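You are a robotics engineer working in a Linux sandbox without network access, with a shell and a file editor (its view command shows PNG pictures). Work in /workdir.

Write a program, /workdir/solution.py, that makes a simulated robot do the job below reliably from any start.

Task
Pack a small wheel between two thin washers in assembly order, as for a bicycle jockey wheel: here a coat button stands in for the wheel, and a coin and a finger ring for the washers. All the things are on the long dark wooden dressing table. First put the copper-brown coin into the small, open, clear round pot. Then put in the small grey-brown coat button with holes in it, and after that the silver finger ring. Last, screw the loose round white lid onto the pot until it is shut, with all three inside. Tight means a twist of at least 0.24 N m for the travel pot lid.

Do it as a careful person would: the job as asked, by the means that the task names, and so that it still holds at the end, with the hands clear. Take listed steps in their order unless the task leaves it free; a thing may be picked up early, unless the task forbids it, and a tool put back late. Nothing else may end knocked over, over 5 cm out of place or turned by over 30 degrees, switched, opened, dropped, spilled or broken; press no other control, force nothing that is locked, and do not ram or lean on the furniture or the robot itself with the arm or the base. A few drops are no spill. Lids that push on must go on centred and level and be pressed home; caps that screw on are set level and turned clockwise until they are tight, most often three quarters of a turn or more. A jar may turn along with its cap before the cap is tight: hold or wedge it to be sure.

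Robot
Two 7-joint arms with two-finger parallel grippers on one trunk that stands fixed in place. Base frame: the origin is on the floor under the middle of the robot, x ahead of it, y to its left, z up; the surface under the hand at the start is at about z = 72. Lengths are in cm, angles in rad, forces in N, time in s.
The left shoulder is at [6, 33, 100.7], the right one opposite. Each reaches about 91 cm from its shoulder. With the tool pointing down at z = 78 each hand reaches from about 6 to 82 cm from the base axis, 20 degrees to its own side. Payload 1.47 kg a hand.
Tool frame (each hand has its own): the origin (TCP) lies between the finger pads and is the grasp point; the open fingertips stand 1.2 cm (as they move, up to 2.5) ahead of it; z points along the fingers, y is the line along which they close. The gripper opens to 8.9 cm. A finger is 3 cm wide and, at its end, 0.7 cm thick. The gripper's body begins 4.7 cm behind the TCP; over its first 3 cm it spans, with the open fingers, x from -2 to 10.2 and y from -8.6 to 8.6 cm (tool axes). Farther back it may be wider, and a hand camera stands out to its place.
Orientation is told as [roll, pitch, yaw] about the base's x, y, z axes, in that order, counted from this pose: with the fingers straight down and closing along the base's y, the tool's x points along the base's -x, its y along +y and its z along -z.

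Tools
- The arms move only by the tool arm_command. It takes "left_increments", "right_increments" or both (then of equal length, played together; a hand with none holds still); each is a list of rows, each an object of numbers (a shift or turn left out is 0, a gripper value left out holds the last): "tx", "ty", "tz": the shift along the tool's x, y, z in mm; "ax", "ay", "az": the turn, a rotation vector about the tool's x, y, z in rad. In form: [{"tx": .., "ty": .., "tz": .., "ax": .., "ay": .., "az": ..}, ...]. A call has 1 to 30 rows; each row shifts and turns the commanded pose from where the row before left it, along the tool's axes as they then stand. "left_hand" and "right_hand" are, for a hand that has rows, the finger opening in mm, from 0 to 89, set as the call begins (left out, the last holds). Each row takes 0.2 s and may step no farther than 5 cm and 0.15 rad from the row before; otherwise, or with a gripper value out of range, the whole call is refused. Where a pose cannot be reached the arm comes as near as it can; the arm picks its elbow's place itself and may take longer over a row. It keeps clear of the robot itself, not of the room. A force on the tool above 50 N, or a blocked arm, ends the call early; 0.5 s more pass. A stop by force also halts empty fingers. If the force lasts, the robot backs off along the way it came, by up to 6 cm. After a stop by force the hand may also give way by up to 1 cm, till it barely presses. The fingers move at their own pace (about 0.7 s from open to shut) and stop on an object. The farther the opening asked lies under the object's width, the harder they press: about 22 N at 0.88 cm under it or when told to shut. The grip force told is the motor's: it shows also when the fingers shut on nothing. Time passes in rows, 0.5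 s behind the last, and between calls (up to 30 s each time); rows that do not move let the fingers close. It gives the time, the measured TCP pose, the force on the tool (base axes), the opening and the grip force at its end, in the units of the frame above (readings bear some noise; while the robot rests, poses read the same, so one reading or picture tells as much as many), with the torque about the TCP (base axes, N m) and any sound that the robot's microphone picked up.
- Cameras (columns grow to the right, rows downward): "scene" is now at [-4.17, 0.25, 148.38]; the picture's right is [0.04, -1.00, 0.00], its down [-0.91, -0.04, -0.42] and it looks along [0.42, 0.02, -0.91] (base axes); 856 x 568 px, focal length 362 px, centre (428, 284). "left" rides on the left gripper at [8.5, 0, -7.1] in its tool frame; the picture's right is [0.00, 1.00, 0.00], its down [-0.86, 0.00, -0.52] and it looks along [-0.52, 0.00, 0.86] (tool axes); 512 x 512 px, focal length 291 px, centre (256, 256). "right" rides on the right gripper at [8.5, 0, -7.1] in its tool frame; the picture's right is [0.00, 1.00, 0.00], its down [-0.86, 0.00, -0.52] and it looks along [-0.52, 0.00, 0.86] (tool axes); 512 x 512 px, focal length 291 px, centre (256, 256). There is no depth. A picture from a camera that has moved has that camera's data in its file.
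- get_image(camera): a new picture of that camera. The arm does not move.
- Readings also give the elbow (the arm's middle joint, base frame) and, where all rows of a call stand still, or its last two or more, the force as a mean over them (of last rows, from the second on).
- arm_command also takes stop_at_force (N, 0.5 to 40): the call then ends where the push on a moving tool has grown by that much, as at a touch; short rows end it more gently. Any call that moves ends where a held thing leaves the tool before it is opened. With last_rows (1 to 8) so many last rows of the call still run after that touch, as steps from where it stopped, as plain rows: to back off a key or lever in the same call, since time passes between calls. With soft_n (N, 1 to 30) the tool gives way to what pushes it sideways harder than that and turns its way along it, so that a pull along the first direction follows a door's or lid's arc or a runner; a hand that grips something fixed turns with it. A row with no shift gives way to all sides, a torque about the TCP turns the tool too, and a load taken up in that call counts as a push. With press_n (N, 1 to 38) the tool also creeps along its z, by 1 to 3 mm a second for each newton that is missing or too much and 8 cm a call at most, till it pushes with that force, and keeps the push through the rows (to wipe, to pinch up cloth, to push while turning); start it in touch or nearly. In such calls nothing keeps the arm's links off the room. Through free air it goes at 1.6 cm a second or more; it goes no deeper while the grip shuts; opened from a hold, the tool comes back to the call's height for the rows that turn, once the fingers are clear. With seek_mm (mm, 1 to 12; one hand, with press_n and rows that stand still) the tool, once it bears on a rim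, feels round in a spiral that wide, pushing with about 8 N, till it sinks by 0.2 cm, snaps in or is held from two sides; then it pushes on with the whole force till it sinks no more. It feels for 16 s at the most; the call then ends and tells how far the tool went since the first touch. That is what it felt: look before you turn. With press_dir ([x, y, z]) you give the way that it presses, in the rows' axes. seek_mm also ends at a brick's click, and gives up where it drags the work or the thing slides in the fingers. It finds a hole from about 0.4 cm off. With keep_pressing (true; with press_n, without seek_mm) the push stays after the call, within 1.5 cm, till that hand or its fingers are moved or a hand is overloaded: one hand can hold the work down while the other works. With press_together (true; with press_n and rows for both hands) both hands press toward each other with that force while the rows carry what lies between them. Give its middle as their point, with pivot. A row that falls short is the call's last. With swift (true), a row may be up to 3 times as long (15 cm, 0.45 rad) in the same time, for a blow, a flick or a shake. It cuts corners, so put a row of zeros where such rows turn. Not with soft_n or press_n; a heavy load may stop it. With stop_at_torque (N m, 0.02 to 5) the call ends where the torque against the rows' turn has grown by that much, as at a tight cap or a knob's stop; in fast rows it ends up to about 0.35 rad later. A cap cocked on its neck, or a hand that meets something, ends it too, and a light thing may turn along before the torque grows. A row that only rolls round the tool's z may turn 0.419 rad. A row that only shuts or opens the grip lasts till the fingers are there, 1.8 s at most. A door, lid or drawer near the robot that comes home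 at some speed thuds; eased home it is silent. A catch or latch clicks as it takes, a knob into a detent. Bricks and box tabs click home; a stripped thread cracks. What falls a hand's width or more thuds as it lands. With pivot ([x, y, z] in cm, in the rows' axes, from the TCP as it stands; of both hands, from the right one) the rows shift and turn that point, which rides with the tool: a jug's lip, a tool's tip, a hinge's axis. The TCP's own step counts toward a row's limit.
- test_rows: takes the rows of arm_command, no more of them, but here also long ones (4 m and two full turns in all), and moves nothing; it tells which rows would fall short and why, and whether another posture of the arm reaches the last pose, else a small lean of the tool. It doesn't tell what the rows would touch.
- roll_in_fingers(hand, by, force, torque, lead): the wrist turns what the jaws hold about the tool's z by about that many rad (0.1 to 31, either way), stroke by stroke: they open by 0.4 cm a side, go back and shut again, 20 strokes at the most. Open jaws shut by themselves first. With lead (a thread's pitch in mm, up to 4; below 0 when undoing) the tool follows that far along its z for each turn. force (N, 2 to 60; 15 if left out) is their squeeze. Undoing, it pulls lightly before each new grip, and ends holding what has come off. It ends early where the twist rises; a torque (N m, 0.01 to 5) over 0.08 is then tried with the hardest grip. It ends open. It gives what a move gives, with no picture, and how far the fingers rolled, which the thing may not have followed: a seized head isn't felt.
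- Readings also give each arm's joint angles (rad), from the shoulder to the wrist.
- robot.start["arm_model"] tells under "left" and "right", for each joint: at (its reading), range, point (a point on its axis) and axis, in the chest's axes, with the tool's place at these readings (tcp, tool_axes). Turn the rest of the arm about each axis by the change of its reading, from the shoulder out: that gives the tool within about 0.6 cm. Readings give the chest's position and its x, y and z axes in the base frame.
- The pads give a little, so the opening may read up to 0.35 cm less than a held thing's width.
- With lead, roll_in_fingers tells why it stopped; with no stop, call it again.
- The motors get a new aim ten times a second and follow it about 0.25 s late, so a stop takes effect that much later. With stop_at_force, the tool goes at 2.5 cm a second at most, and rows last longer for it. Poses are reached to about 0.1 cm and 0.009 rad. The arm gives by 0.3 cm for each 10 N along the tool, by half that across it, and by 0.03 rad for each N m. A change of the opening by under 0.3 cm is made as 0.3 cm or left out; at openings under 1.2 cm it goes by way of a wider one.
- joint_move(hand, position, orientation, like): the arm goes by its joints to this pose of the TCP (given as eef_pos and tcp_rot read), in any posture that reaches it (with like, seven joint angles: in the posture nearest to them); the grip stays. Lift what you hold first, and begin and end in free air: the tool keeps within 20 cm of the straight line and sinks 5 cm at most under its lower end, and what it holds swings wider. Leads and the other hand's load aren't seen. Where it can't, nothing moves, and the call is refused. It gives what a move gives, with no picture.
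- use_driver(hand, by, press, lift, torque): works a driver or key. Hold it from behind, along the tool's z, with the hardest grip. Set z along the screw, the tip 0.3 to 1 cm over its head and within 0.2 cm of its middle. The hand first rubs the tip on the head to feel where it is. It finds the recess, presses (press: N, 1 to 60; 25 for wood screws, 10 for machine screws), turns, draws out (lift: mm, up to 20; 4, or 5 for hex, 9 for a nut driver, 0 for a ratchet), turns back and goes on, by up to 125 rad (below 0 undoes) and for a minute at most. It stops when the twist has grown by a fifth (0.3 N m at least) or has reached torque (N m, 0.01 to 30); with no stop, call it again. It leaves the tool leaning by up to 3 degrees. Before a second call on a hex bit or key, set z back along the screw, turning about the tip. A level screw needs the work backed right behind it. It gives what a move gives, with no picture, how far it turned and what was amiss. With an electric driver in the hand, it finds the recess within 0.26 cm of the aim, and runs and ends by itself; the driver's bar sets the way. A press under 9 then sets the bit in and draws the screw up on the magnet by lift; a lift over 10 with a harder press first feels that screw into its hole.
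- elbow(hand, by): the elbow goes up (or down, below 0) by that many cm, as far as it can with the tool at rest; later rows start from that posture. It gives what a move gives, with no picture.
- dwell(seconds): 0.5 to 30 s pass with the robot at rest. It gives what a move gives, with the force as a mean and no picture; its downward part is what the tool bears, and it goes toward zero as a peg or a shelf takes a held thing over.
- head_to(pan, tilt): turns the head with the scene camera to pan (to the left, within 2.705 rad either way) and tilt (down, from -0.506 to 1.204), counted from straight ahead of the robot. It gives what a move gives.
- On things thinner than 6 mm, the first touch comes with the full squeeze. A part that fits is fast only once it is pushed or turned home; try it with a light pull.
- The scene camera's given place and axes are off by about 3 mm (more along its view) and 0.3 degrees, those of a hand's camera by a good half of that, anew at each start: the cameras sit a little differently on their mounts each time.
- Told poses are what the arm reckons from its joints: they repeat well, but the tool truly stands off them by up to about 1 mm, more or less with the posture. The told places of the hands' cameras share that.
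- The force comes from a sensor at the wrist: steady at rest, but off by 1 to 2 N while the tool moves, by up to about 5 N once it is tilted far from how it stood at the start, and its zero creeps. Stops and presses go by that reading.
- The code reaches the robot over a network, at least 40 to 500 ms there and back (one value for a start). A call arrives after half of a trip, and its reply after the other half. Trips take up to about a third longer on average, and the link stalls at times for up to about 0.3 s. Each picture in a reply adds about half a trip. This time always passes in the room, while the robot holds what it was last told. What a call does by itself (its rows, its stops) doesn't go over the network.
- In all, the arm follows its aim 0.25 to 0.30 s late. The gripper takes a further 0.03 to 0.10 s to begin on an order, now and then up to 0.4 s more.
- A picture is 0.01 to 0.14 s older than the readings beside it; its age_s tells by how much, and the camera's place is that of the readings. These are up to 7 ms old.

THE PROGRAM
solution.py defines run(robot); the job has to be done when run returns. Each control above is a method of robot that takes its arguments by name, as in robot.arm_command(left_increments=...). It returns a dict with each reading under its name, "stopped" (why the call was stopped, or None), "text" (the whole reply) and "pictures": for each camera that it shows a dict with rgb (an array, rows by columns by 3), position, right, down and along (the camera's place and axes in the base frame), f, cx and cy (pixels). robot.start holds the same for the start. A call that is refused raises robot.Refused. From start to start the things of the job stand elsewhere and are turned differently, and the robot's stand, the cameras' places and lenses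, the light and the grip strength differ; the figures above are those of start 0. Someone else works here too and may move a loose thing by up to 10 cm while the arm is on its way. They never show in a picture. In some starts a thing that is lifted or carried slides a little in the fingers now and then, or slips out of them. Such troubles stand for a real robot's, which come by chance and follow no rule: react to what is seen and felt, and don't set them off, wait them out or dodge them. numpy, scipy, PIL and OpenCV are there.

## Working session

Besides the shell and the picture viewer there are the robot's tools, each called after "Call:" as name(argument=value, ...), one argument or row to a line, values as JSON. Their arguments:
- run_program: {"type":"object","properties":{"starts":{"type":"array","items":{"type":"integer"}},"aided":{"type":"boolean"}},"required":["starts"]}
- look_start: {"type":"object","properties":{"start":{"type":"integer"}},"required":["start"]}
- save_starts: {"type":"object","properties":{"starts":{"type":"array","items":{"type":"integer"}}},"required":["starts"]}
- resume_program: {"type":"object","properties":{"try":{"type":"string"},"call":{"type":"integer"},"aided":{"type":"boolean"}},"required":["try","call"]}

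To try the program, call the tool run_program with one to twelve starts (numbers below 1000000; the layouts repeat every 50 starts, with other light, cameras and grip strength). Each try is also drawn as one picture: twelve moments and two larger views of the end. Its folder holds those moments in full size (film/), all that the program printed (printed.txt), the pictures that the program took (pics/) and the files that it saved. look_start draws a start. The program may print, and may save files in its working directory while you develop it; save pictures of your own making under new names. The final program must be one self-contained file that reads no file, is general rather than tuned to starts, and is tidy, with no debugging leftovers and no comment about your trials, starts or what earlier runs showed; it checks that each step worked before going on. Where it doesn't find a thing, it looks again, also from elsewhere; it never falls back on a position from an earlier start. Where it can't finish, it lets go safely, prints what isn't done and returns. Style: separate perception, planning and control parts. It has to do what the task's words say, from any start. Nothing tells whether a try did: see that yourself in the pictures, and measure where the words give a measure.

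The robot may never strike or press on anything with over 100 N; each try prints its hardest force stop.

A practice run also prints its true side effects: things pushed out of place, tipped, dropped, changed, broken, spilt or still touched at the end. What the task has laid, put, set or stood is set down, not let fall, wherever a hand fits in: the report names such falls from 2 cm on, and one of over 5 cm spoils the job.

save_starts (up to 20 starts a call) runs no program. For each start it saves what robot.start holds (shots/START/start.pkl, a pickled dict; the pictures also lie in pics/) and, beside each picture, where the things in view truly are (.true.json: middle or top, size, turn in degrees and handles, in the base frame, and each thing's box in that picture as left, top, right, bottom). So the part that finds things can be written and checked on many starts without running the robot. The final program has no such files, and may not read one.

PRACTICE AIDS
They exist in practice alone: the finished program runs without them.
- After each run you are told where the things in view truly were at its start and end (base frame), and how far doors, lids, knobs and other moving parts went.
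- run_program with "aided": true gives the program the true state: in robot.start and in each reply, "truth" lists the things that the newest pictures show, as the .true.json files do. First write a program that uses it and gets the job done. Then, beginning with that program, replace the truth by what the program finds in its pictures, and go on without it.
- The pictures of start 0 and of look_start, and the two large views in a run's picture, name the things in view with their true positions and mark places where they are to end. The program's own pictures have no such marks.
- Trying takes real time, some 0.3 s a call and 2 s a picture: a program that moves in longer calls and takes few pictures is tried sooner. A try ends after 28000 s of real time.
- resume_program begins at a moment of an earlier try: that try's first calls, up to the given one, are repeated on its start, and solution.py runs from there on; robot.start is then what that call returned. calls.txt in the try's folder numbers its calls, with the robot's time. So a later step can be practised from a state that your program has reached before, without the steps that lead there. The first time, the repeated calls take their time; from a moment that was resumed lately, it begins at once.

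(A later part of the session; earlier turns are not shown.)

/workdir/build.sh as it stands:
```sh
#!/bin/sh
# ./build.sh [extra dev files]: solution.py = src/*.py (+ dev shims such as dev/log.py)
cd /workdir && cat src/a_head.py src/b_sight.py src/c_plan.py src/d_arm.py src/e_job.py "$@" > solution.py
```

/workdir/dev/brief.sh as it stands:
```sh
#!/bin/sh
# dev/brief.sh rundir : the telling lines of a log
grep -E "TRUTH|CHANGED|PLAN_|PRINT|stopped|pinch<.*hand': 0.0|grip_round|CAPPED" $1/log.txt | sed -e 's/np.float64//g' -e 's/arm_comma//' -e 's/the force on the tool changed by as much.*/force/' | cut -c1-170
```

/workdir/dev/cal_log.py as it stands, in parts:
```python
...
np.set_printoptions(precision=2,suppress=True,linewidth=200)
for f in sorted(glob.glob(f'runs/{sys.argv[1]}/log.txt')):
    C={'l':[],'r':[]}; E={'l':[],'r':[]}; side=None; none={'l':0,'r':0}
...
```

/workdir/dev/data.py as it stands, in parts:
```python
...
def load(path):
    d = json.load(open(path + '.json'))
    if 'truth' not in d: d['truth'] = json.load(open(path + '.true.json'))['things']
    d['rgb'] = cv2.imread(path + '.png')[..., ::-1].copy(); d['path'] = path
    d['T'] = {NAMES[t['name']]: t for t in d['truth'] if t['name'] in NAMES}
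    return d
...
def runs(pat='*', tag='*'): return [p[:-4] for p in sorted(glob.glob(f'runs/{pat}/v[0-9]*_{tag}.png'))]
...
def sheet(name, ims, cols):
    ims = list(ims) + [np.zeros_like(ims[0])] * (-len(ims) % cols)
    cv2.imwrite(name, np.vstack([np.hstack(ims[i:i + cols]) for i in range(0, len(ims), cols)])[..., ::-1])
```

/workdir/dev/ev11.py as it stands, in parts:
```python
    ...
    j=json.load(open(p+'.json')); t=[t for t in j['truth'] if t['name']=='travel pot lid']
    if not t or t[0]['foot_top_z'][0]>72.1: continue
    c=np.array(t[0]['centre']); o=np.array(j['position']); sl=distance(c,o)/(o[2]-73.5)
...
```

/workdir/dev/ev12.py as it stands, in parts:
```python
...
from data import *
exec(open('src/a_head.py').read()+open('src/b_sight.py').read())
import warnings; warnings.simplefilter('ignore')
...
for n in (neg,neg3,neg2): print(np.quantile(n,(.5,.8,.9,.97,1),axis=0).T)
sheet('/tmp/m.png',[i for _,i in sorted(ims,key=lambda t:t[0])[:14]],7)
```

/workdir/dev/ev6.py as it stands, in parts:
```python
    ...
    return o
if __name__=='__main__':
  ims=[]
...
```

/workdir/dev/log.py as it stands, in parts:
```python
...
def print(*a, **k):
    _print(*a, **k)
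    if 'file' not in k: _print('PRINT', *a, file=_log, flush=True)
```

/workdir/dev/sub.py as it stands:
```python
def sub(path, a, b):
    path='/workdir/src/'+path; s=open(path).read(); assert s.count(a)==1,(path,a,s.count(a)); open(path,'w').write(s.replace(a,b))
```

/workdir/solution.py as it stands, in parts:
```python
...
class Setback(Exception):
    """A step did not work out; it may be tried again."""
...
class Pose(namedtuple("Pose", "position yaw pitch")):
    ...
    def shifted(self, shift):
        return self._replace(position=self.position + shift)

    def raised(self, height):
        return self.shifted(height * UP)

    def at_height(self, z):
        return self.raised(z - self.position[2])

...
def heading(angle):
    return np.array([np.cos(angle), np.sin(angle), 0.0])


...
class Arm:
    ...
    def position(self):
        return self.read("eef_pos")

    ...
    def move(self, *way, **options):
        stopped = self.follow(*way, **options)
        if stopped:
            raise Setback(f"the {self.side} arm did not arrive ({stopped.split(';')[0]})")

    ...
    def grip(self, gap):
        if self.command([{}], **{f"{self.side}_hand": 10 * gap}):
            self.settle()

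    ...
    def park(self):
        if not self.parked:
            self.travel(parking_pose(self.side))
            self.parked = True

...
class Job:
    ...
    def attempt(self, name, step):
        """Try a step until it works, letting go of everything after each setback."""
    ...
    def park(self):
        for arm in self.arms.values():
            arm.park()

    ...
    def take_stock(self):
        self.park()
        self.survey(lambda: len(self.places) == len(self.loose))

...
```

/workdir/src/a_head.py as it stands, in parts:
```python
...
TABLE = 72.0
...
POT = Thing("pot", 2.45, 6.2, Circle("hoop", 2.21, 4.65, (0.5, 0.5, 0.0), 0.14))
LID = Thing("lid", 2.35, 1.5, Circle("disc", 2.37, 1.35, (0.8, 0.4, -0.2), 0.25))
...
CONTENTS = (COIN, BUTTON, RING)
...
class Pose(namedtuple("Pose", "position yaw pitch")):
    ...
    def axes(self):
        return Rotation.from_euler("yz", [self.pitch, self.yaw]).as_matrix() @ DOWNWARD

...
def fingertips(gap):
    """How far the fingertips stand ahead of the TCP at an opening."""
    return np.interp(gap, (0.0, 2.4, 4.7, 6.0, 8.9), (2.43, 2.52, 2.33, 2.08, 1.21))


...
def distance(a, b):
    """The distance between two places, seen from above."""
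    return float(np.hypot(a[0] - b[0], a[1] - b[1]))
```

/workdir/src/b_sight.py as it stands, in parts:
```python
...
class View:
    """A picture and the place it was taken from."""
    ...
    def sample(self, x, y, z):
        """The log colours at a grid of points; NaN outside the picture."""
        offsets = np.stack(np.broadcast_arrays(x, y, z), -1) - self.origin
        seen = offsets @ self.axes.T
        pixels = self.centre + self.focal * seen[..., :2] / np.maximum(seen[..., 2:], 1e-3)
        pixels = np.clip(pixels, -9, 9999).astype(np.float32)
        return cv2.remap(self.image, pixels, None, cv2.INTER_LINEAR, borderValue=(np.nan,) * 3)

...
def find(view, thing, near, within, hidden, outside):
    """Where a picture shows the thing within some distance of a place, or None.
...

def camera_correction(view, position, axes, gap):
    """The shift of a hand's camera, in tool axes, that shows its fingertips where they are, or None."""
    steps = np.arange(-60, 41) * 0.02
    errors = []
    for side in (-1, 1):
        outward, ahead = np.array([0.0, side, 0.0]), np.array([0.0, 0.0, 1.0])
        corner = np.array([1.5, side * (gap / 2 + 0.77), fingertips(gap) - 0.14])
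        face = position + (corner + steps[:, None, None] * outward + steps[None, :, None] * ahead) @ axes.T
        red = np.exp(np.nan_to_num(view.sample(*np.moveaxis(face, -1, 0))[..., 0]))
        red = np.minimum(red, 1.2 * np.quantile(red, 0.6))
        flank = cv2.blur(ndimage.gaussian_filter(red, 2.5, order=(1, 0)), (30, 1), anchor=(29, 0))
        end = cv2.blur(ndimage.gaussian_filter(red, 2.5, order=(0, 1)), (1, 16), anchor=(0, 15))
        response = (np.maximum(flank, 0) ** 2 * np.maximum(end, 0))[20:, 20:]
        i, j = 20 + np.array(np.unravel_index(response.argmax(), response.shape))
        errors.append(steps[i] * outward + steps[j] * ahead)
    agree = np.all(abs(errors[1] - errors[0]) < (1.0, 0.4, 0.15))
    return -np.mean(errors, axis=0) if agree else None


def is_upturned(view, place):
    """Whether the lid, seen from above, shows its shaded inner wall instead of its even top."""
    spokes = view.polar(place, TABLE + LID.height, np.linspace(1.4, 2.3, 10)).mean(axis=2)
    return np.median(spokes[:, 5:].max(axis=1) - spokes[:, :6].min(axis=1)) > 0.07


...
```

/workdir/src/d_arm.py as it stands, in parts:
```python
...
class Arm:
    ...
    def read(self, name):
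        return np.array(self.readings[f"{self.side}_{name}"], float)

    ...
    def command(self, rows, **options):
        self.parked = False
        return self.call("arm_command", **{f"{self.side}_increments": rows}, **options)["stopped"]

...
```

```bash
cd /workdir && cat > dev/ev14.py <<'EOF'
import sys; sys.path.insert(0,'dev')
from data import *
src=open('src/a_head.py').read()+open('src/b_sight.py').read()
exec(src.replace("    return -np.mean(errors, axis=0) if agree else None","    return np.array(errors)[:,1:]"))
np.set_printoptions(precision=2,suppress=True,linewidth=200)
ims=[]
for run,side in (('028_start81','right'),('026_start61','left'),('028_start80','right'),('028_start81','left')):
    ds=[d for d in map(load,runs(run)[:40]) if d['side']==side and 3<d['gap']<6.5]
    E=np.array([camera_correction(View(d),np.array(d['tcp']),np.array(d['axes']),d['gap']) for d in ds])
    print(run,side,len(ds),'f',ds[0]['f'],'med',np.median(E,0).ravel(),'sd',E.std(0).ravel())
    d=ds[2]; v=View(d); im=cv2.resize(np.clip(d['rgb'][255:345,146:366]*1.8,0,255).astype('u1'),None,fx=4,fy=4,interpolation=cv2.INTER_CUBIC)
    for k,s in enumerate((-1,1)):
        c=np.array([1.5,s*(d['gap']/2+.77),fingertips(d['gap'])-.14])
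        for e,col in ((np.zeros(3),(0,255,0)),(np.r_[0,E[2][k]],(255,0,0))):
            q=(np.array(d['tcp'])+np.array(d['axes'])@(c+e)-v.origin)@v.axes.T; px=v.centre+v.focal*q[:2]/q[2]
            cv2.circle(im,tuple(np.rint((px-(146,255)+.5)*4).astype(int)),3,col,-1)
    ims.append(im)
sheet('/tmp/m.png',ims,2)
EOF
python3 dev/ev14.py
```

```text
028_start81 right 11 f 290.7 med [ 0.04 -0.64 -0.44 -0.64] sd [0.03 0.05 0.03 0.02]
026_start61 left 27 f 290.7 med [ 0.2  -0.36 -0.28 -0.36] sd [0.03 0.07 0.09 0.07]
028_start80 right 8 f 290.7 med [ 0.2  -0.16 -0.25 -0.16] sd [0.03 0.02 0.12 0.09]
028_start81 left 26 f 290.7 med [ 0.2  -0.14  0.08 -0.13] sd [0.03 0.06 0.1  0.07]
```

View /tmp/m.png

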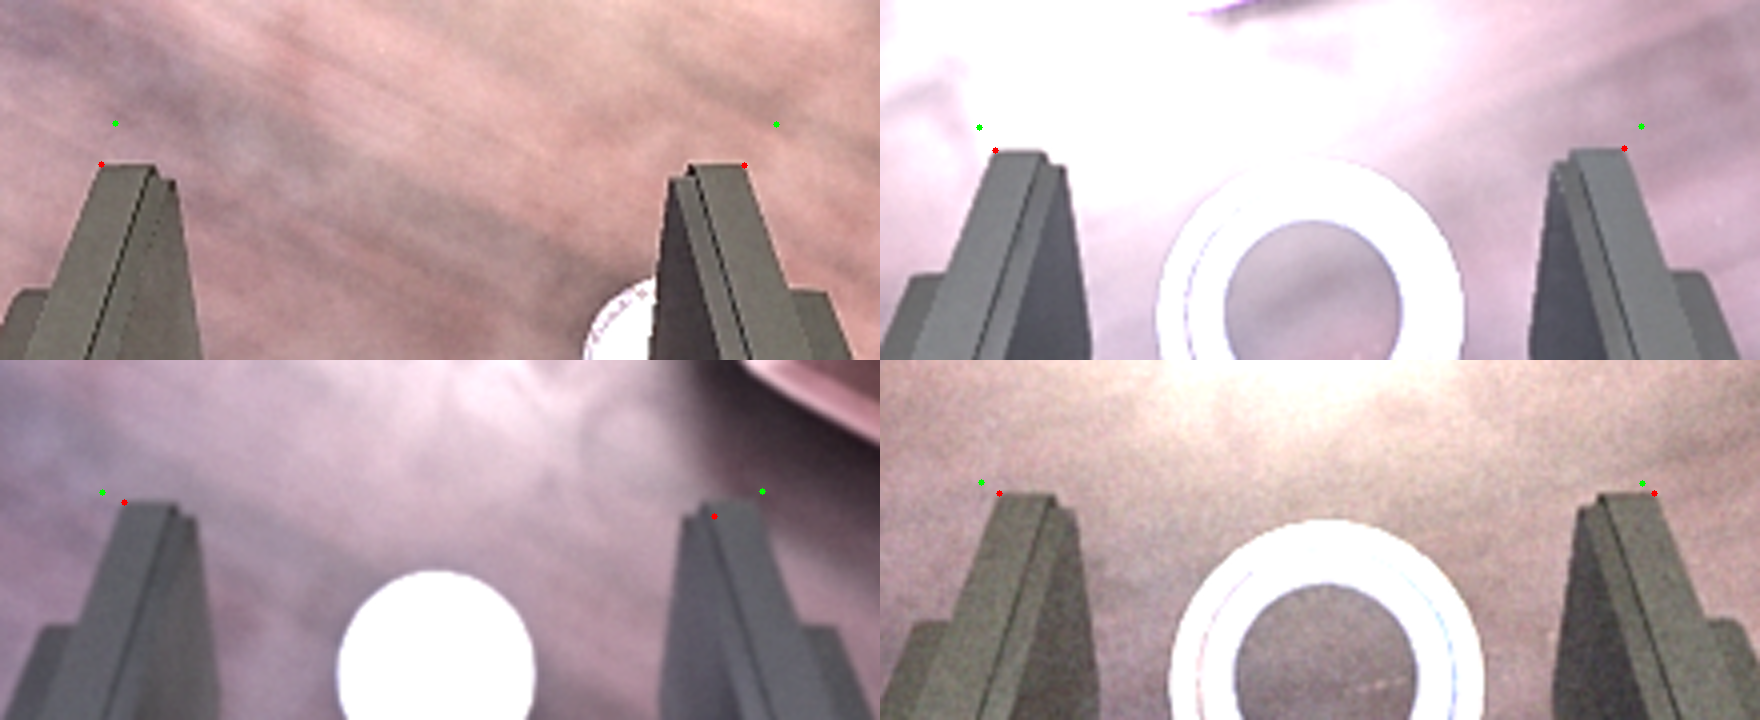

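```bash
cd /workdir && cat > dev/ev15.py <<'EOF'
import sys,pickle; sys.path.insert(0,'dev')
from data import *
import warnings; warnings.simplefilter('ignore')
src=open('src/a_head.py').read()+open('src/b_sight.py').read()
exec(src.replace("    return -np.mean(errors, axis=0) if agree else None","    return np.array(errors)[:,1:]"))
TH={t.name:t for t in (*CONTENTS,POT,LID)}
from multiprocessing import Pool
def one(r):
    out=[]; ds=[load(p) for p in runs(os.path.basename(r))]
    for side in ('left','right'):
        D=[d for d in ds if d['side']==side and 3<d['gap']<6.5 and 'drop' not in d['path']]
        if len(D)<4: continue
        E=np.array([camera_correction(View(d),np.array(d['tcp']),np.array(d['axes']),d['gap']).ravel() for d in D]); G=np.array([d['gap'] for d in D])
        m=np.median(E,0); obs=[]
        for d in D:
            ax=np.array(d['axes']); tcp=np.array(d['tcp'])
            if 'line_up' not in d['path']: continue
            v=View(d,ax@np.r_[0,-(m[0]+m[2])/2,-(m[1]+m[3])/2])
            for k,t in d['T'].items():
                c=np.array(t['centre']); th=TH[k]
                if t['foot_top_z'][0]>72.1 or distance(c,tcp)>2.5: continue
                p=find(v,th,c,1.5,.35,None)
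                if p is not None: obs.append((k,tcp,ax,v.origin,p,c[:2],TABLE+th.circle.height))
        out.append((r,side,E,G,m,obs))
    return out
if __name__=='__main__':
    R=[r for r in sorted(glob.glob('runs/02[1-9]*')+glob.glob('runs/03*')) if '027' not in r and os.path.exists(r+'/log.txt')]
    with Pool(4) as P: res=[x for o in P.map(one,R) for x in o]
    pickle.dump(res,open('/tmp/cal.pkl','wb')); print(len(res))
EOF
python3 dev/ev15.py && cat > dev/ev16.py <<'EOF'
import pickle,numpy as np
np.set_printoptions(precision=3,suppress=True,linewidth=200)
res=pickle.load(open('/tmp/cal.pkl','rb'))
W=np.array([(m[2]-m[0],(m[0]+m[2])/2,(m[1]+m[3])/2,m[3]-m[1]) for *_,m,o in res]); print('width,y,z,dz mean',W.mean(0),'sd',W.std(0),'min',W.min(0),'max',W.max(0)); print(np.corrcoef(W.T))
for name,sel in (('small near',lambda k,t,a:k in('ring','coin','button') and t[2]<83),('small far',lambda k,t,a:k in('ring','coin','button') and t[2]>83),('pot near .8',lambda k,t,a:k=='pot' and t[2]<88 and a[2,0]>.5),('pot near 0',lambda k,t,a:k=='pot' and t[2]<88 and a[2,0]<.5),('lid near 0',lambda k,t,a:k=='lid' and t[2]<88 and a[2,0]<.5)):
    X=[];Y=[]
    for (r,side,E,G,m,obs),w in zip(res,W):
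        for k,t,a,o,p,c,z in obs:
            if sel(k,t,a):
                lat=a[:2,1]; al=np.array([-lat[1],lat[0]]); X.append([1,*w,side=='left']); Y.append([(p-c)@al,(p-c)@lat])
    X=np.array(X,float);Y=np.array(Y); ok=abs(Y).max(1)<.6; X,Y=X[ok],Y[ok]; B=np.linalg.lstsq(X,Y,rcond=None)[0]
    print(name,len(Y),'mean',Y.mean(0),'sd',Y.std(0),'after',(Y-X@B).std(0),'max',abs(Y).max(0)); print(B.T)
EOF
python3 dev/ev16.py
```

```text
86
width,y,z,dz mean [-0.079  0.009  0.007  0.003] sd [0.177 0.104 0.235 0.027] min [-0.48  -0.235 -0.64  -0.06 ] max [0.56  0.29  0.545 0.06 ]
[[ 1.     0.158  0.674 -0.148]
 [ 0.158  1.     0.115  0.017]
 [ 0.674  0.115  1.    -0.282]
 [-0.148  0.017 -0.282  1.   ]]
small near 141 mean [-0.01  -0.011] sd [0.074 0.062] after [0.053 0.061] max [0.182 0.198]
[[-0.048 -0.372  0.105  0.072  0.24   0.003]
 [-0.003  0.058 -0.06  -0.008  0.218 -0.003]]
small far 141 mean [-0.002 -0.017] sd [0.079 0.068] after [0.06  0.066] max [0.258 0.183]
[[-0.055 -0.418  0.052  0.134  0.262  0.018]
 [-0.025 -0.014 -0.028  0.027  0.524  0.007]]
pot near .8 358 mean [-0.015 -0.006] sd [0.066 0.056] after [0.044 0.055] max [0.205 0.169]
[[-0.062 -0.362  0.035  0.051 -0.03   0.025]
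 [-0.012 -0.013  0.026  0.027  0.144  0.004]]
pot near 0 81 mean [-0.016 -0.006] sd [0.077 0.065] after [0.061 0.054] max [0.306 0.202]
[[ 0.014  0.342  0.069 -0.034 -0.271  0.054]
 [ 0.007  0.077 -0.068 -0.066 -0.803 -0.073]]
lid near 0 81 mean [-0.055  0.005] sd [0.082 0.048] after [0.069 0.043] max [0.228 0.147]
[[-0.019  0.339  0.228 -0.132 -0.82   0.023]
 [ 0.008  0.026 -0.117 -0.002 -0.278 -0.035]]
```

```bash
cd /workdir && python3 - <<'EOF'
import sys; sys.path.insert(0,'dev')
from sub import sub
s=open('src/b_sight.py').read(); a=s.index('def camera_correction'); b=s.index('def is_upturned')
new='''def fingertip_corner(view, position, axes, corner):
    """Where a picture shows an outer corner of a fingertip, in the tool frame and the plane of the finger's face."""
    steps = np.arange(-70, 51) * 0.02
    outward, ahead = np.array([0.0, np.sign(corner[1]), 0.0]), np.array([0.0, 0.0, 1.0])
    face = corner + steps[:, None, None] * outward + steps[None, :, None] * ahead
    red = np.exp(np.nan_to_num(view.sample(*np.moveaxis(position + face @ axes.T, -1, 0))[..., 0]))
    red = np.minimum(red, 1.2 * np.quantile(red, 0.6))
    flank = cv2.blur(ndimage.gaussian_filter(red, 2.5, order=(1, 0)), (30, 1), anchor=(29, 0))
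    end = cv2.blur(ndimage.gaussian_filter(red, 2.5, order=(0, 1)), (1, 16), anchor=(0, 15))
    response = (np.maximum(flank, 0) ** 2 * np.maximum(end, 0))[40:, 20:]
    return face[40:, 20:][np.unravel_index(response.argmax(), response.shape)]


def camera_correction(view, position, axes, gap):
    """The shift of a hand's camera, in tool axes, that shows its fingertips where they are, or None."""
    corners = np.array([[1.5, side * (gap / 2 + 0.7), fingertips(gap) - 0.14] for side in (-1, 1)])
    seen = np.array([fingertip_corner(view, position, axes, corner) for corner in corners])
    scale = np.ptp(corners[:, 1]) / np.ptp(seen[:, 1])
    if np.ptp(seen[:, 2]) > 0.15 or abs(scale - 1) > 0.14:
        return None
    camera = axes.T @ (view.origin - position)
    return corners.mean(axis=0) - scale * (seen.mean(axis=0) - camera) - camera


'''
open('src/b_sight.py','w').write(s[:a]+new+s[b:]); open('/tmp/old_sight.py','w').write(s)
EOF
cat > dev/ev17.py <<'EOF'
import sys,pickle; sys.path.insert(0,'dev')
from data import *
import warnings; warnings.simplefilter('ignore')
exec(open('src/a_head.py').read()+open(sys.argv[1]).read())
np.set_printoptions(precision=3,suppress=True,linewidth=200)
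TH={t.name:t for t in (*CONTENTS,POT,LID)}
from multiprocessing import Pool
def one(r):
    out=[]; C={'left':[],'right':[]}; none=0; dev=[]
    for p in runs(os.path.basename(r)):
        d=load(p); ax=np.array(d['axes']); tcp=np.array(d['tcp']); c_=C[d['side']]
        if 3<d['gap']<6.5 and 'drop' not in p:
            c=camera_correction(View(d),tcp,ax,d['gap'])
            if c is None: none+=1
            else: c_.append(c)
        v=View(d,ax@np.median(c_ or [np.zeros(3)],0))
        if 'line_up' not in p and 'drop' not in p: continue
        for k,t in d['T'].items():
            c=np.array(t['centre']); th=TH[k]
            if 'drop' in p:
                if k!='pot' or distance(c,tcp)<3: continue
            elif distance(c,tcp)>2.5 or tcp[2]>88: continue
            if t['foot_top_z'][0]>72.1: continue
            q=find(v,th,c,1.5,.35,None); lat=ax[:2,1]; al=np.array([-lat[1],lat[0]])
            kind='drop' if 'drop' in p else ('small' if th in CONTENTS else k)+('.8' if ax[2,0]>.5 else '0')
            out.append((kind,p,None if q is None else ((q-c[:2])@al,(q-c[:2])@lat)))
    for c in C.values():
        if c: dev+=list(np.linalg.norm(np.array(c)-np.median(c,0),axis=1))
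    return out,none,dev
if __name__=='__main__':
    R=[r for r in sorted(glob.glob('runs/02[1-9]*')+glob.glob('runs/03*')) if '027' not in r and os.path.exists(r+'/log.txt')]
    with Pool(4) as P: res=P.map(one,R)
    dev=np.concatenate([r[2] for r in res]); print('none',sum(r[1] for r in res),'of',len(dev),'dev',np.quantile(dev,(.5,.9,.97,.99,1)))
    O=[o for r in res for o in r[0]]
    for kind in sorted({o[0] for o in O}):
        Y=np.array([o[2] for o in O if o[0]==kind and o[2]]); Y=Y[abs(Y).max(1)<1]
        print(kind,len(Y),'missed',sum(o[0]==kind and not o[2] for o in O),'mean',Y.mean(0),'sd',Y.std(0),'max',abs(Y).max(0))
EOF
python3 dev/ev17.py /tmp/old_sight.py; python3 dev/ev17.py src/b_sight.py
```

```text
none 162 of 1652 dev [0.04  0.1   0.152 0.218 0.33 ]
drop 104 missed 1 mean [ 0.013 -0.006] sd [0.142 0.079] max [0.442 0.222]
lid.8 36 missed 0 mean [-0.03  -0.004] sd [0.099 0.086] max [0.43  0.199]
lid0 81 missed 0 mean [-0.061  0.006] sd [0.099 0.047] max [0.541 0.141]
pot.8 358 missed 47 mean [-0.03  -0.009] sd [0.085 0.066] max [0.459 0.285]
pot0 81 missed 0 mean [-0.018 -0.005] sd [0.095 0.064] max [0.468 0.213]
small.8 141 missed 10 mean [-0.038 -0.021] sd [0.113 0.077] max [0.498 0.267]
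none 51 of 1763 dev [0.046 0.095 0.15  0.666 1.517]
drop 105 missed 0 mean [-0.021 -0.007] sd [0.065 0.074] max [0.207 0.22 ]
lid.8 36 missed 0 mean [0.003 0.005] sd [0.047 0.082] max [0.097 0.191]
lid0 80 missed 1 mean [-0.062  0.008] sd [0.073 0.047] max [0.227 0.141]
pot.8 358 missed 47 mean [ 0.003 -0.005] sd [0.044 0.055] max [0.121 0.168]
pot0 81 missed 0 mean [-0.024 -0.004] sd [0.068 0.063] max [0.235 0.22 ]
small.8 141 missed 10 mean [ 0.002 -0.01 ] sd [0.055 0.061] max [0.174 0.206]
```

```bash
cd /workdir; sed -i "s/^    for kind in sorted/    print([o[1][5:40] for o in O if not o[2] and o[0]!='pot.8'])\n    for kind in sorted/" dev/ev17.py; python3 dev/ev17.py src/b_sight.py | sed -n 2p; grep -E "saw ring|GRASP|pinch<|PRINT|TRUTH ring" runs/028_start83/log.txt | sed -e 's/np.float64//g' -e 's/arm_comma//' -e 's/_pinch2//' -e 's/stopped in row.*//' | awk '/button is in/{f=1} f' | cut -c1-140 | awk '/saw ring/{last=$0; next} /GRASP/{print last} {print}' | head -22
```

```text
['022_start25/v09_line_up-inspect_pot', '022_start25/v11_line_up-inspect_pot', '024_start24/v79_line_up-close_pot', '026_start61/v17_line_up-look_down-i', '026_start61/v19_line_up-look_down-i', '026_start61/v23_line_up-look_down-i', '026_start61/v26_line_up-look_down-i', '026_start61/v32_line_up-look_down-i', '026_start61/v36_line_up-look_down-h', '026_start62/v12_line_up-look_down-i', '026_start62/v14_line_up-look_down-i']
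PRINT The button is in the pot.
     saw ring [52.59, -20.36] [-0.11, 0.14] 
    GRASP [51.36, -20.45, 74.8] 0.01 [0.915, 0.721, -0.07, 1.892, -0.084, -0.272, 0.12]
131 pinch< l  1 {'left_hand': 13.0} [51.46, -20.48, 81.78] g1.24 F[0.0, -0.6, -0.1] M0.04  
135 pinch< l  14 {'stop_at_force': 5} [51.44, -20.4, 75.29] g1.24 F[0.1, -0.5, -0.6] M0.02  
137 pinch< l  10 {'stop_at_force': 2} [51.39, -20.41, 74.71] g1.24 F[0.6, -0.4, -0.3] M0.0 
138 pinch< l  1  [51.38, -20.42, 74.71] g1.24 F[0.1, 0.1, 1.4] M0.0  
139 pinch< l  1 {'left_hand': 0.0} [51.38, -20.45, 74.88] g0.0 F[-0.4, -0.1, 3.6] M0.0  
141 pinch< l  1 {'left_hand': 13.0} [51.36, -20.42, 74.9] g1.27 F[0.3, -0.5, -0.2] M-0.01  
PRINT Setback in the step 'put the ring into the pot': the fingers have missed the ring
     saw ring [52.44, -20.43] [-0.06, 0.07] 
    GRASP [51.27, -20.05, 74.8] -0.39 [0.25, 0.836, 0.693, 1.866, 0.237, -0.117, -0.92]
159 pinch< l  1 {'left_hand': 13.0} [51.26, -20.0, 81.82] g1.27 F[0.2, -0.3, -0.5] M-0.02  
163 pinch< l  14 {'stop_at_force': 5} [51.25, -19.99, 75.35] g1.27 F[0.2, -0.2, -0.5] M-0.01  
165 pinch< l  10 {'stop_at_force': 2} [51.33, -20.03, 74.78] g1.27 F[0.2, 0.0, -0.2] M-0.03 
166 pinch< l  1  [51.34, -20.03, 74.78] g1.27 F[-0.2, 0.4, 1.7] M-0.04  
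167 pinch< l  1 {'left_hand': 0.0} [51.32, -20.06, 74.76] g0.28 F[0.3, -0.4, 2.1] M-0.03  
   TRUTH ring [52.2, -20.6, 72.1] -> [60.5, 12.2, 73.0] tilt 0
   TRUTH ring [60.5, 12.2, 73.0] -> [65.6, 14.9, 79.3] tilt 0
   TRUTH ring [65.6, 15.0, 78.8] -> [64.9, 14.3, 72.7] tilt 167
PRINT The ring is in the pot.
   TRUTH ring [64.9, 14.3, 72.7] -> [54.9, 12.8, 73.3] tilt 167
```

```bash
cd /workdir && cat > dev/fault.py <<'EOF'

# fault injection, chosen by the layout
_F = {(53, 5): 'cocked', (48, 4): 'seated', (57, 1): 'high', (52, 20.6): 'jam', (62.6, 16.8): 'low', (57, -11.7): 'high', (57, 10): 'jam'}
_st = {'done': False}
_seat = Job.seat_lid
def _seat2(self, arm, seat, direction):
    if _st['f'] in ('cocked', 'seated', 'high', 'low') and not _st['done']:
        _st['done'] = True
        start, over = arm.aim.raised(0.8), seat.raised(1.8)
        beside = over.shifted(6.0 * heading(direction))
        arm.move(start, beside.at_height(start.position[2]), step=2.0)
        if _st['f'] != 'low': arm.move(beside)
        if _st['f'] in ('cocked', 'seated'): arm.move(over.shifted((0.8 if _st['f'] == 'cocked' else 0.0) * heading(direction)))
        arm.grip(7.0); arm.grip(7.0)
        raise Setback('FAULT ' + _st['f'])
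    return _seat(self, arm, seat, direction)
Job.seat_lid = _seat2
_regrip = Job.regrip_lid
def _regrip2(self, arm, pose):
    _regrip(self, arm, pose)
    if _st['f'] == 'jam' and not _st['done'] and self.turned > 1.5:
        _st['done'] = True; raise Setback('FAULT jam')
Job.regrip_lid = _regrip2
def run(robot):
    job = Job(robot); job.take_stock()
    _st['f'] = min(_F.items(), key=lambda kv: distance(kv[0], job.places[POT]))[1]
    job.loose = [POT, LID]; job.places = {k: v for k, v in job.places.items() if k in job.loose}
    print(job.attempt('lid', job.close_pot), job.attempt('return', job.return_pot)); job.park()
EOF
python3 dev/smoke.py && ./build.sh dev/log.py dev/fault.py
```

```text
{'pot': [59.6, 10.2], 'lid': [60.1, -3.2], 'button': [53.9, -0.9], 'ring': [50.2, -11.3], 'coin': [55.1, 13.3]} True
unknown set()
unused {'__init__', '__builtins__', '_', '__doc__'}
long []
```

Call:
run_program(
  starts=[24,20,30,29],
  aided=true,
)

```text
start 24: the program ran to its end; ended at 456 s after 339 calls; force stops 0; side effects: none; picture: runs/029_start24/film.png
truly, at the start (base frame, cm): coin middle [53.5, 13.2, 72.1], turned 11.0 degrees; travel pot middle [48.2, 4.2, 75.1], turned 6.0 degrees; coat button middle [51.8, -11.4, 72.2], turned 156.0 degrees; finger ring middle [52.8, -20.4, 72.1], turned -65.0 degrees; travel pot lid middle [60.0, -13.0, 72.7], turned -90.0 degrees; toner cap middle [73.8, -26.6, 84.4], turned -40.0 degrees; coral lip tint cap middle [75.0, -18.7, 80.4], turned -78.0 degrees; powder brush middle [72.3, -1.7, 73.2], turned -32.0 degrees; toner bottle middle [73.8, -26.6, 79.0], turned -40.0 degrees
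truly, at the end (base frame, cm): coin middle [53.5, 13.2, 72.1], turned 11.0 degrees; travel pot middle [48.2, 4.2, 75.1], turned 6.0 degrees; coat button middle [51.8, -11.4, 72.2], turned 156.0 degrees; finger ring middle [52.8, -20.4, 72.1], turned -65.0 degrees; toner cap middle [73.8, -26.6, 84.4], turned -40.0 degrees; toner bottle middle [73.8, -26.6, 79.0], turned -40.0 degrees; eye cream jar lid middle [75.6, -31.3, 76.2], turned -90.0 degrees; powder compact lid middle [76.3, -38.7, 73.9], turned to -0.0 degrees (shut 0.0, open 110.0); eye cream jar middle [75.6, -31.3, 74.5], turned -90.0 degrees; television power button middle [68.1, -63.0, 75.9], slid to -0.0 (shut 0.0, open 0.2); powder compact middle [76.4, -38.7, 72.9], turned -90.0 degrees; cloudy pouch middle [75.0, -52.5, 72.6]; sun cream tube middle [76.2, -23.1, 77.9], turned 105.0 degrees; sponge middle [75.0, 55.0, 73.6]; coral lip tint cap middle [75.0, -18.7, 80.4], turned -78.0 degrees; emery board middle [78.2, -43.9, 72.5], turned 0.0 degrees
truly, parts that move: powder compact lid turns from 0 (shut) to 110 (open) degrees: -0 at the start, -0 to -0 on the way, -0 at the end; television power button slides from 0 (shut) to 2 (open) mm: -0 at the start, -0 to -0 on the way, -0 at the end; top chest drawer slides from 0 (shut) to 328 (open) mm: 0 at the start, 0 to 0 on the way, 0 at the end; middle chest drawer slides from 0 (shut) to 328 (open) mm: 0 at the start, 0 to 0 on the way, 0 at the end; hair dryer switch slides from 0 (shut) to 14 (open) mm: -0 at the start, -0 to -0 on the way, -0 at the end; channel down button slides from 0 (shut) to 2 (open) mm: -0 at the start, -0 to -0 on the way, -0 at the end; channel up button slides from 0 (shut) to 2 (open) mm: -0 at the start, -0 to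 -0 on the way, -0 at the end; standby button slides from 0 (shut) to 2 (open) mm: -0 at the start, -0 to -0 on the way, -0 at the end
Setback in the step 'lid': FAULT seated
Setback in the step 'lid': the lid is nowhere to be seen
Setback in the step 'lid': the lid is nowhere to be seen
Setback in the step 'lid': the pot is not seen where it was
Setback in the step 'lid': the pot is nowhere to be seen
Setback in the step 'return': the pot is nowhere to be seen
Setback in the step 'return': the pot is nowhere to be seen
Setback in the step 'return': the pot is nowhere to be seen
False False

start 20: the program ran to its end; ended at 321 s after 195 calls; force stops 0; side effects: none; picture: runs/029_start20/film.png
truly, at the start (base frame, cm): coin middle [52.0, 13.0, 72.1], turned -90.0 degrees; travel pot middle [52.1, 20.6, 75.1], turned -107.0 degrees; coat button middle [48.7, -11.7, 72.2], turned 104.0 degrees; finger ring middle [50.2, -22.0, 72.1], turned -73.0 degrees; travel pot lid middle [60.0, -13.0, 72.7], turned -90.0 degrees
truly, at the end (base frame, cm): coin middle [52.0, 13.0, 72.1], turned -90.0 degrees; travel pot middle [52.3, 20.4, 75.1], turned -108.0 degrees; finger ring middle [50.2, -22.0, 72.1], turned -73.0 degrees; travel pot lid middle [52.3, 20.4, 77.8], turned 40.0 degrees; toner cap middle [73.8, -26.6, 84.4], turned -40.0 degrees; toner bottle middle [73.8, -26.6, 79.0], turned -40.0 degrees; eye cream jar lid middle [75.6, -31.3, 76.2], turned -90.0 degrees; powder compact lid middle [76.3, -38.7, 73.9], turned to -0.0 degrees (shut 0.0, open 110.0); eye cream jar middle [75.6, -31.3, 74.5], turned -90.0 degrees; television power button middle [68.1, -63.0, 75.9], slid to -0.0 (shut 0.0, open 0.2); powder compact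 middle [76.4, -38.7, 72.9], turned -90.0 degrees; cloudy pouch middle [75.0, -52.5, 72.6]; sun cream tube middle [76.2, -23.1, 77.9], turned 105.0 degrees; sponge middle [75.0, 55.0, 73.6]; coral lip tint cap middle [75.0, -18.7, 80.4], turned -78.0 degrees; emery board middle [78.2, -43.9, 72.5], turned 0.0 degrees
truly, parts that move: channel down button slides from 0 (shut) to 2 (open) mm: -0 at the start, -0 to -0 on the way, -0 at the end; channel up button slides from 0 (shut) to 2 (open) mm: -0 at the start, -0 to -0 on the way, -0 at the end; standby button slides from 0 (shut) to 2 (open) mm: -0 at the start, -0 to -0 on the way, -0 at the end; powder compact lid turns from 0 (shut) to 110 (open) degrees: -0 at the start, -0 to -0 on the way, -0 at the end; television power button slides from 0 (shut) to 2 (open) mm: -0 at the start, -0 to -0 on the way, -0 at the end; top chest drawer slides from 0 (shut) to 328 (open) mm: 0 at the start, 0 to 0 on the way, 0 at the end; hair dryer switch slides from 0 (shut) to 14 (open) mm: -0 at the start, -0 to -0 on the way, -0 at the end; middle chest drawer slides from 0 (shut) to 328 (open) mm: 0 at the start, 0 to 0 on the way, 0 at the end
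Setback in the step 'lid': FAULT jam
The lid is on: it went round by 250 degrees and took 0.42 N m.
True True

start 30: the program ran to its end; ended at 246 s after 164 calls; force stops 0; side effects: none; picture: runs/029_start30/film.png
truly, at the start (base frame, cm): coin middle [52.0, 23.0, 72.1], turned -90.0 degrees; travel pot middle [62.6, 16.8, 75.1], turned 135.0 degrees; coat button middle [50.4, 1.1, 72.2], turned 103.0 degrees; finger ring middle [51.0, -11.9, 72.1], turned 90.0 degrees; toner cap middle [73.8, -16.6, 84.4], turned -40.0 degrees; travel pot lid middle [60.0, -3.0, 72.7], turned -90.0 degrees; coral lip tint cap middle [75.0, -8.7, 80.4], turned -78.0 degrees; toner bottle middle [73.8, -16.6, 79.0], turned -40.0 degrees; sun cream tube middle [76.2, -13.1, 77.9], turned 105.0 degrees; coral lip tint middle [75.0, -8.7, 75.8], turned -78.0 degrees; eye cream jar lid middle [75.6, -21.3, 76.2], turned -90.0 degrees; serum cap middle [80.7, -9.3, 81.0], turned -160.0 degrees; baby oil cap middle [82.4, -21.7, 83.7], turned -82.0 degrees; eye cream jar middle [75.6, -21.3, 74.5], turned -90.0 degrees; sun cream tube cap middle [76.2, -13.1, 73.3], turned 105.0 degrees
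truly, at the end (base frame, cm): coin middle [52.0, 23.0, 72.1], turned -90.0 degrees; travel pot middle [62.7, 16.8, 75.1], turned 136.0 degrees; coat button middle [50.4, 1.1, 72.2], turned 103.0 degrees; television power button middle [68.1, -53.0, 75.9], slid to -0.0 (shut 0.0, open 0.2); cotton pad box middle [64.2, -59.9, 77.5], turned -90.0 degrees; baby shoe middle [54.1, -66.2, 77.4]; travel pot lid middle [62.7, 16.8, 77.8], turned 8.0 degrees; cloudy pouch middle [75.0, -42.5, 72.6]; plastic basket middle [51.0, -71.7, 77.4], turned -103.0 degrees; toner cap middle [73.8, -16.6, 84.4], turned -40.0 degrees; powder compact lid middle [76.4, -28.7, 73.9], turned to -0.0 degrees (shut 0.0, open 110.0); powder compact middle [76.4, -28.7, 72.9], turned -90.0 degrees; emery board middle [78.2, -33.9, 72.5], turned 0.0 degrees; eye cream jar lid middle [75.6, -21.3, 76.2], turned -90.0 degrees; toner bottle middle [73.8, -16.6, 79.0], turned -40.0 degrees; eye cream jar middle [75.6, -21.3, 74.5], turned -90.0 degrees
truly, parts that move: television power button slides from 0 (shut) to 2 (open) mm: -0 at the start, -0 to -0 on the way, -0 at the end; powder compact lid turns from 0 (shut) to 110 (open) degrees: -0 at the start, -0 to -0 on the way, -0 at the end; top chest drawer slides from 0 (shut) to 328 (open) mm: 0 at the start, 0 to 0 on the way, 0 at the end; hair dryer switch slides from 0 (shut) to 14 (open) mm: -0 at the start, -0 to -0 on the way, -0 at the end; middle chest drawer slides from 0 (shut) to 328 (open) mm: 0 at the start, 0 to 0 on the way, 0 at the end
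Setback in the step 'lid': FAULT low
The lid is on: it went round by 251 degrees and took 0.41 N m.
True True

start 29: the program ran to its end; ended at 280 s after 192 calls; force stops 0; side effects: none; picture: runs/029_start29/film.png
truly, at the start (base frame, cm): coin middle [57.0, 18.0, 72.1], turned -90.0 degrees; travel pot middle [57.1, -11.7, 75.1], turned 48.0 degrees; coat button middle [53.8, -3.3, 72.2], turned 99.0 degrees; finger ring middle [57.7, -18.2, 72.1], turned -172.0 degrees
truly, at the end (base frame, cm): coin middle [57.0, 18.0, 72.1], turned -90.0 degrees; travel pot middle [57.0, -11.6, 75.1], turned 45.0 degrees; coat button middle [54.4, -2.1, 72.2], turned 100.0 degrees; finger ring middle [57.7, -18.2, 72.1], turned -172.0 degrees; travel pot lid middle [57.0, -11.6, 77.8], turned 0.0 degrees; television power button middle [73.1, -58.0, 75.9], slid to -0.0 (shut 0.0, open 0.2); cotton pad box middle [69.2, -64.9, 77.5], turned -90.0 degrees; toner cap middle [78.8, -21.6, 84.4], turned -40.0 degrees; cloudy pouch middle [80.0, -47.5, 72.6]; toner bottle middle [78.8, -21.6, 79.0], turned -40.0 degrees; powder compact lid middle [81.4, -33.7, 73.9], turned to -0.0 degrees (shut 0.0, open 110.0); eye cream jar lid middle [80.6, -26.3, 76.2], turned -90.0 degrees; powder compact middle [81.4, -33.7, 72.9], turned -90.0 degrees; eye cream jar middle [80.6, -26.3, 74.5], turned -90.0 degrees; plastic basket middle [56.0, -76.7, 77.4], turned -103.0 degrees; baby shoe middle [58.2, -77.0, 77.4]
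truly, parts that move: television power button slides from 0 (shut) to 2 (open) mm: -0 at the start, -0 to -0 on the way, -0 at the end; powder compact lid turns from 0 (shut) to 110 (open) degrees: -0 at the start, -0 to -0 on the way, -0 at the end; top chest drawer slides from 0 (shut) to 328 (open) mm: 0 at the start, 0 to 0 on the way, 0 at the end
Setback in the step 'lid': the pot is 0.7 cm from where it was
Setback in the step 'lid': FAULT high
The lid is on: it went round by 251 degrees and took 0.40 N m.
True True
```

```bash
cd /workdir; ./dev/brief.sh runs/029_start24 | head -20 | cut -c1-140; echo; ./dev/brief.sh runs/029_start29 | head -12| cut -c1-140; ls runs/029_start24/v*.png | sed -n '8,60p' | xargs -n1 basename | tr '\n' ' '
```

```text
    PLAN_HOLD ('left', (-1.3995389504884472), array([48.08384331,  4.23736883]))
    PLAN_HOLD ('left', (-1.3995389504884472), array([48.08384331,  4.23736883]))
48 grip_round<hold_pot l  1 {'left_hand': 0.0} [47.85, 6.38, 74.89] g4.87 F[0.2, 0.3, 0.3] M-0.02  
67 grip_round<close_pot r  1 {'right_hand': 0.0} [59.92, -12.88, 74.78] g4.72 F[-0.1, -0.4, 0.0] M0.0  
   TRUTH lid [60.0, -13.0, 72.8] -> [49.2, -1.8, 73.6] tilt 0
   TRUTH lid [49.1, -1.8, 79.9] -> [48.1, 4.1, 79.9] tilt 0
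   TRUTH lid [48.1, 4.1, 79.9] -> [49.0, 3.8, 78.4] tilt 32
PRINT Setback in the step 'lid': FAULT seated
80 set_down<withdraw l  10 {'stop_at_force': 2} [47.85, 6.39, 74.88] g4.87 F[0.2, 0.1, 0.6] M-0.01 stopped in row 3 (left hand): force
PRINT Setback in the step 'lid': the lid is nowhere to be seen
PRINT Setback in the step 'lid': the lid is nowhere to be seen
     saw pot [48.79, 3.94] [0.59, -0.26] CAPPED
    PLAN_HOLD ('left', (-1.396605685980568), array([48.78670879,  3.94075062]))
PRINT Setback in the step 'lid': the pot is not seen where it was
PRINT Setback in the step 'lid': the pot is nowhere to be seen
PRINT Setback in the step 'return': the pot is nowhere to be seen
PRINT Setback in the step 'return': the pot is nowhere to be seen
PRINT Setback in the step 'return': the pot is nowhere to be seen
PRINT False False

    PLAN_HOLD ('left', (-1.241997884589737), array([54.35194272, -4.72619495]))
    PLAN_HOLD ('left', (-1.241997884589737), array([54.35194272, -4.72619495]))
44 grip_round<hold_pot l  1 {'left_hand': 0.0} [56.34, -9.58, 74.96] g4.88 F[0.4, -0.2, 0.0] M-0.02  
   TRUTH pot [57.1, -11.7, 75.1] -> [54.4, -4.8, 75.6] tilt 0
48 carry_pot<hold_pot l  9 {'stop_at_force': 2} [53.7, -2.72, 75.28] g4.88 F[0.2, -0.1, 0.0] M0.01 stopped in row 5 (left hand): force
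51 grip_round<carry_pot l  1 {'left_hand': 0.0} [53.62, -2.59, 74.99] g4.79 F[0.5, -0.2, 0.2] M-0.02  
PRINT Setback in the step 'lid': the pot is 0.7 cm from where it was
59 set_down<withdraw l  10 {'stop_at_force': 2} [53.65, -2.6, 74.99] g4.79 F[0.6, 0.1, 0.6] M-0.02 stopped in row 3 (left hand): force
    PLAN_HOLD ('left', (-1.2153477994241255), array([54.3475422 , -4.72296342]))
    PLAN_HOLD ('left', (-1.2153477994241255), array([54.3475422 , -4.72296342]))
87 grip_round<hold_pot l  1 {'left_hand': 0.0} [53.78, -3.49, 74.86] g4.88 F[0.0, 0.0, 0.3] M-0.01  
   TRUTH pot [54.5, -5.4, 75.3] -> [54.3, -4.6, 75.9] tilt 7
v07_line_up-close_pot.png v08_line_up-close_pot.png v09_line_up-close_pot.png v10_line_up-close_pot.png v11_survey-close_pot.png v12_survey-close_pot.png v13_survey-close_pot.png v14_survey-close_pot.png v15_survey-close_pot.png v16_survey-close_pot.png v17_survey-close_pot.png v18_survey-close_pot.png v19_survey-close_pot.png v20_survey-close_pot.png v21_survey-close_pot.png v22_survey-close_pot.png v23_survey-close_pot.png v24_survey-close_pot.png v25_survey-close_pot.png v26_survey-close_pot.png v27_survey-close_pot.png v28_survey-close_pot.png v29_survey-close_pot.png v30_survey-close_pot.png v31_survey-close_pot.png v32_survey-close_pot.png v33_survey-close_pot.png v34_survey-close_pot.png v35_survey-close_pot.png v36_survey-close_pot.png v37_survey-close_pot.png v38_survey-close_pot.png v39_survey-close_pot.png v40_survey-close_pot.png v41_line_up-look_down-hold_pot.png v42_survey-require-close_pot.png v43_survey-require-close_pot.png v44_survey-require-close_pot.png v45_survey-require-close_pot.png v46_survey-require-close_pot.png v47_survey-require-close_pot.png v48_survey-require-close_pot.png v49_survey-require-close_pot.png v50_survey-require-close_pot.png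 v51_survey-require-close_pot.png v52_survey-require-return_pot.png v53_survey-require-return_pot.png v54_survey-require-return_pot.png v55_survey-require-return_pot.png v56_survey-require-return_pot.png v57_survey-require-return_pot.png v58_survey-require-return_pot.png v59_survey-require-return_pot.png 
```

```bash
cd /workdir && python3 - <<'EOF'
import re
for f in ('a_head','b_sight','c_plan','d_arm','e_job'):
    p=f'src/{f}.py'; s=open(p).read().strip('\n')+'\n'
    open(p,'w').write(s if f=='a_head' else '\n\n'+s)
EOF
./build.sh && python3 dev/smoke.py && wc -l solution.py && grep -nE "open\(|truth|DEV|TODO|start [0-9]|trial|debug" solution.py; grep -n -B3 "^# =====" solution.py | head -60; python3 - <<'EOF'
s=open('/workdir/solution.py').read()
print('\n\n\n\n' in s, any(l!=l.rstrip() for l in s.split('\n')))
EOF
```

```text
{'pot': [59.6, 10.2], 'lid': [60.1, -3.2], 'button': [53.9, -0.9], 'ring': [50.2, -11.3], 'coin': [55.1, 13.3]} True
unknown set()
unused {'__doc__', '__init__', '_', '__builtins__'}
long []
1116 solution.py
11-from scipy import ndimage
12-from scipy.spatial.transform import Rotation
13-
14:# ======================================================================================
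15-# The things and the robot
16:# ======================================================================================
--
95-    return float(np.hypot(a[0] - b[0], a[1] - b[1]))
96-
97-
98:# ======================================================================================
99-# Perception
100:# ======================================================================================
--
270-    return np.sum(floor & (abs(change).max(axis=2) > 0.12)) * 0.1 ** 2
271-
272-
273:# ======================================================================================
274-# Planning
275:# ======================================================================================
--
517-    return None
518-
519-
520:# ======================================================================================
521-# Control: one arm
522:# ======================================================================================
--
651-        return View(picture, self.axes @ np.median(self.corrections or [np.zeros(3)], axis=0))
652-
653-
654:# ======================================================================================
655-# Control: the job
656:# ======================================================================================
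False False
```

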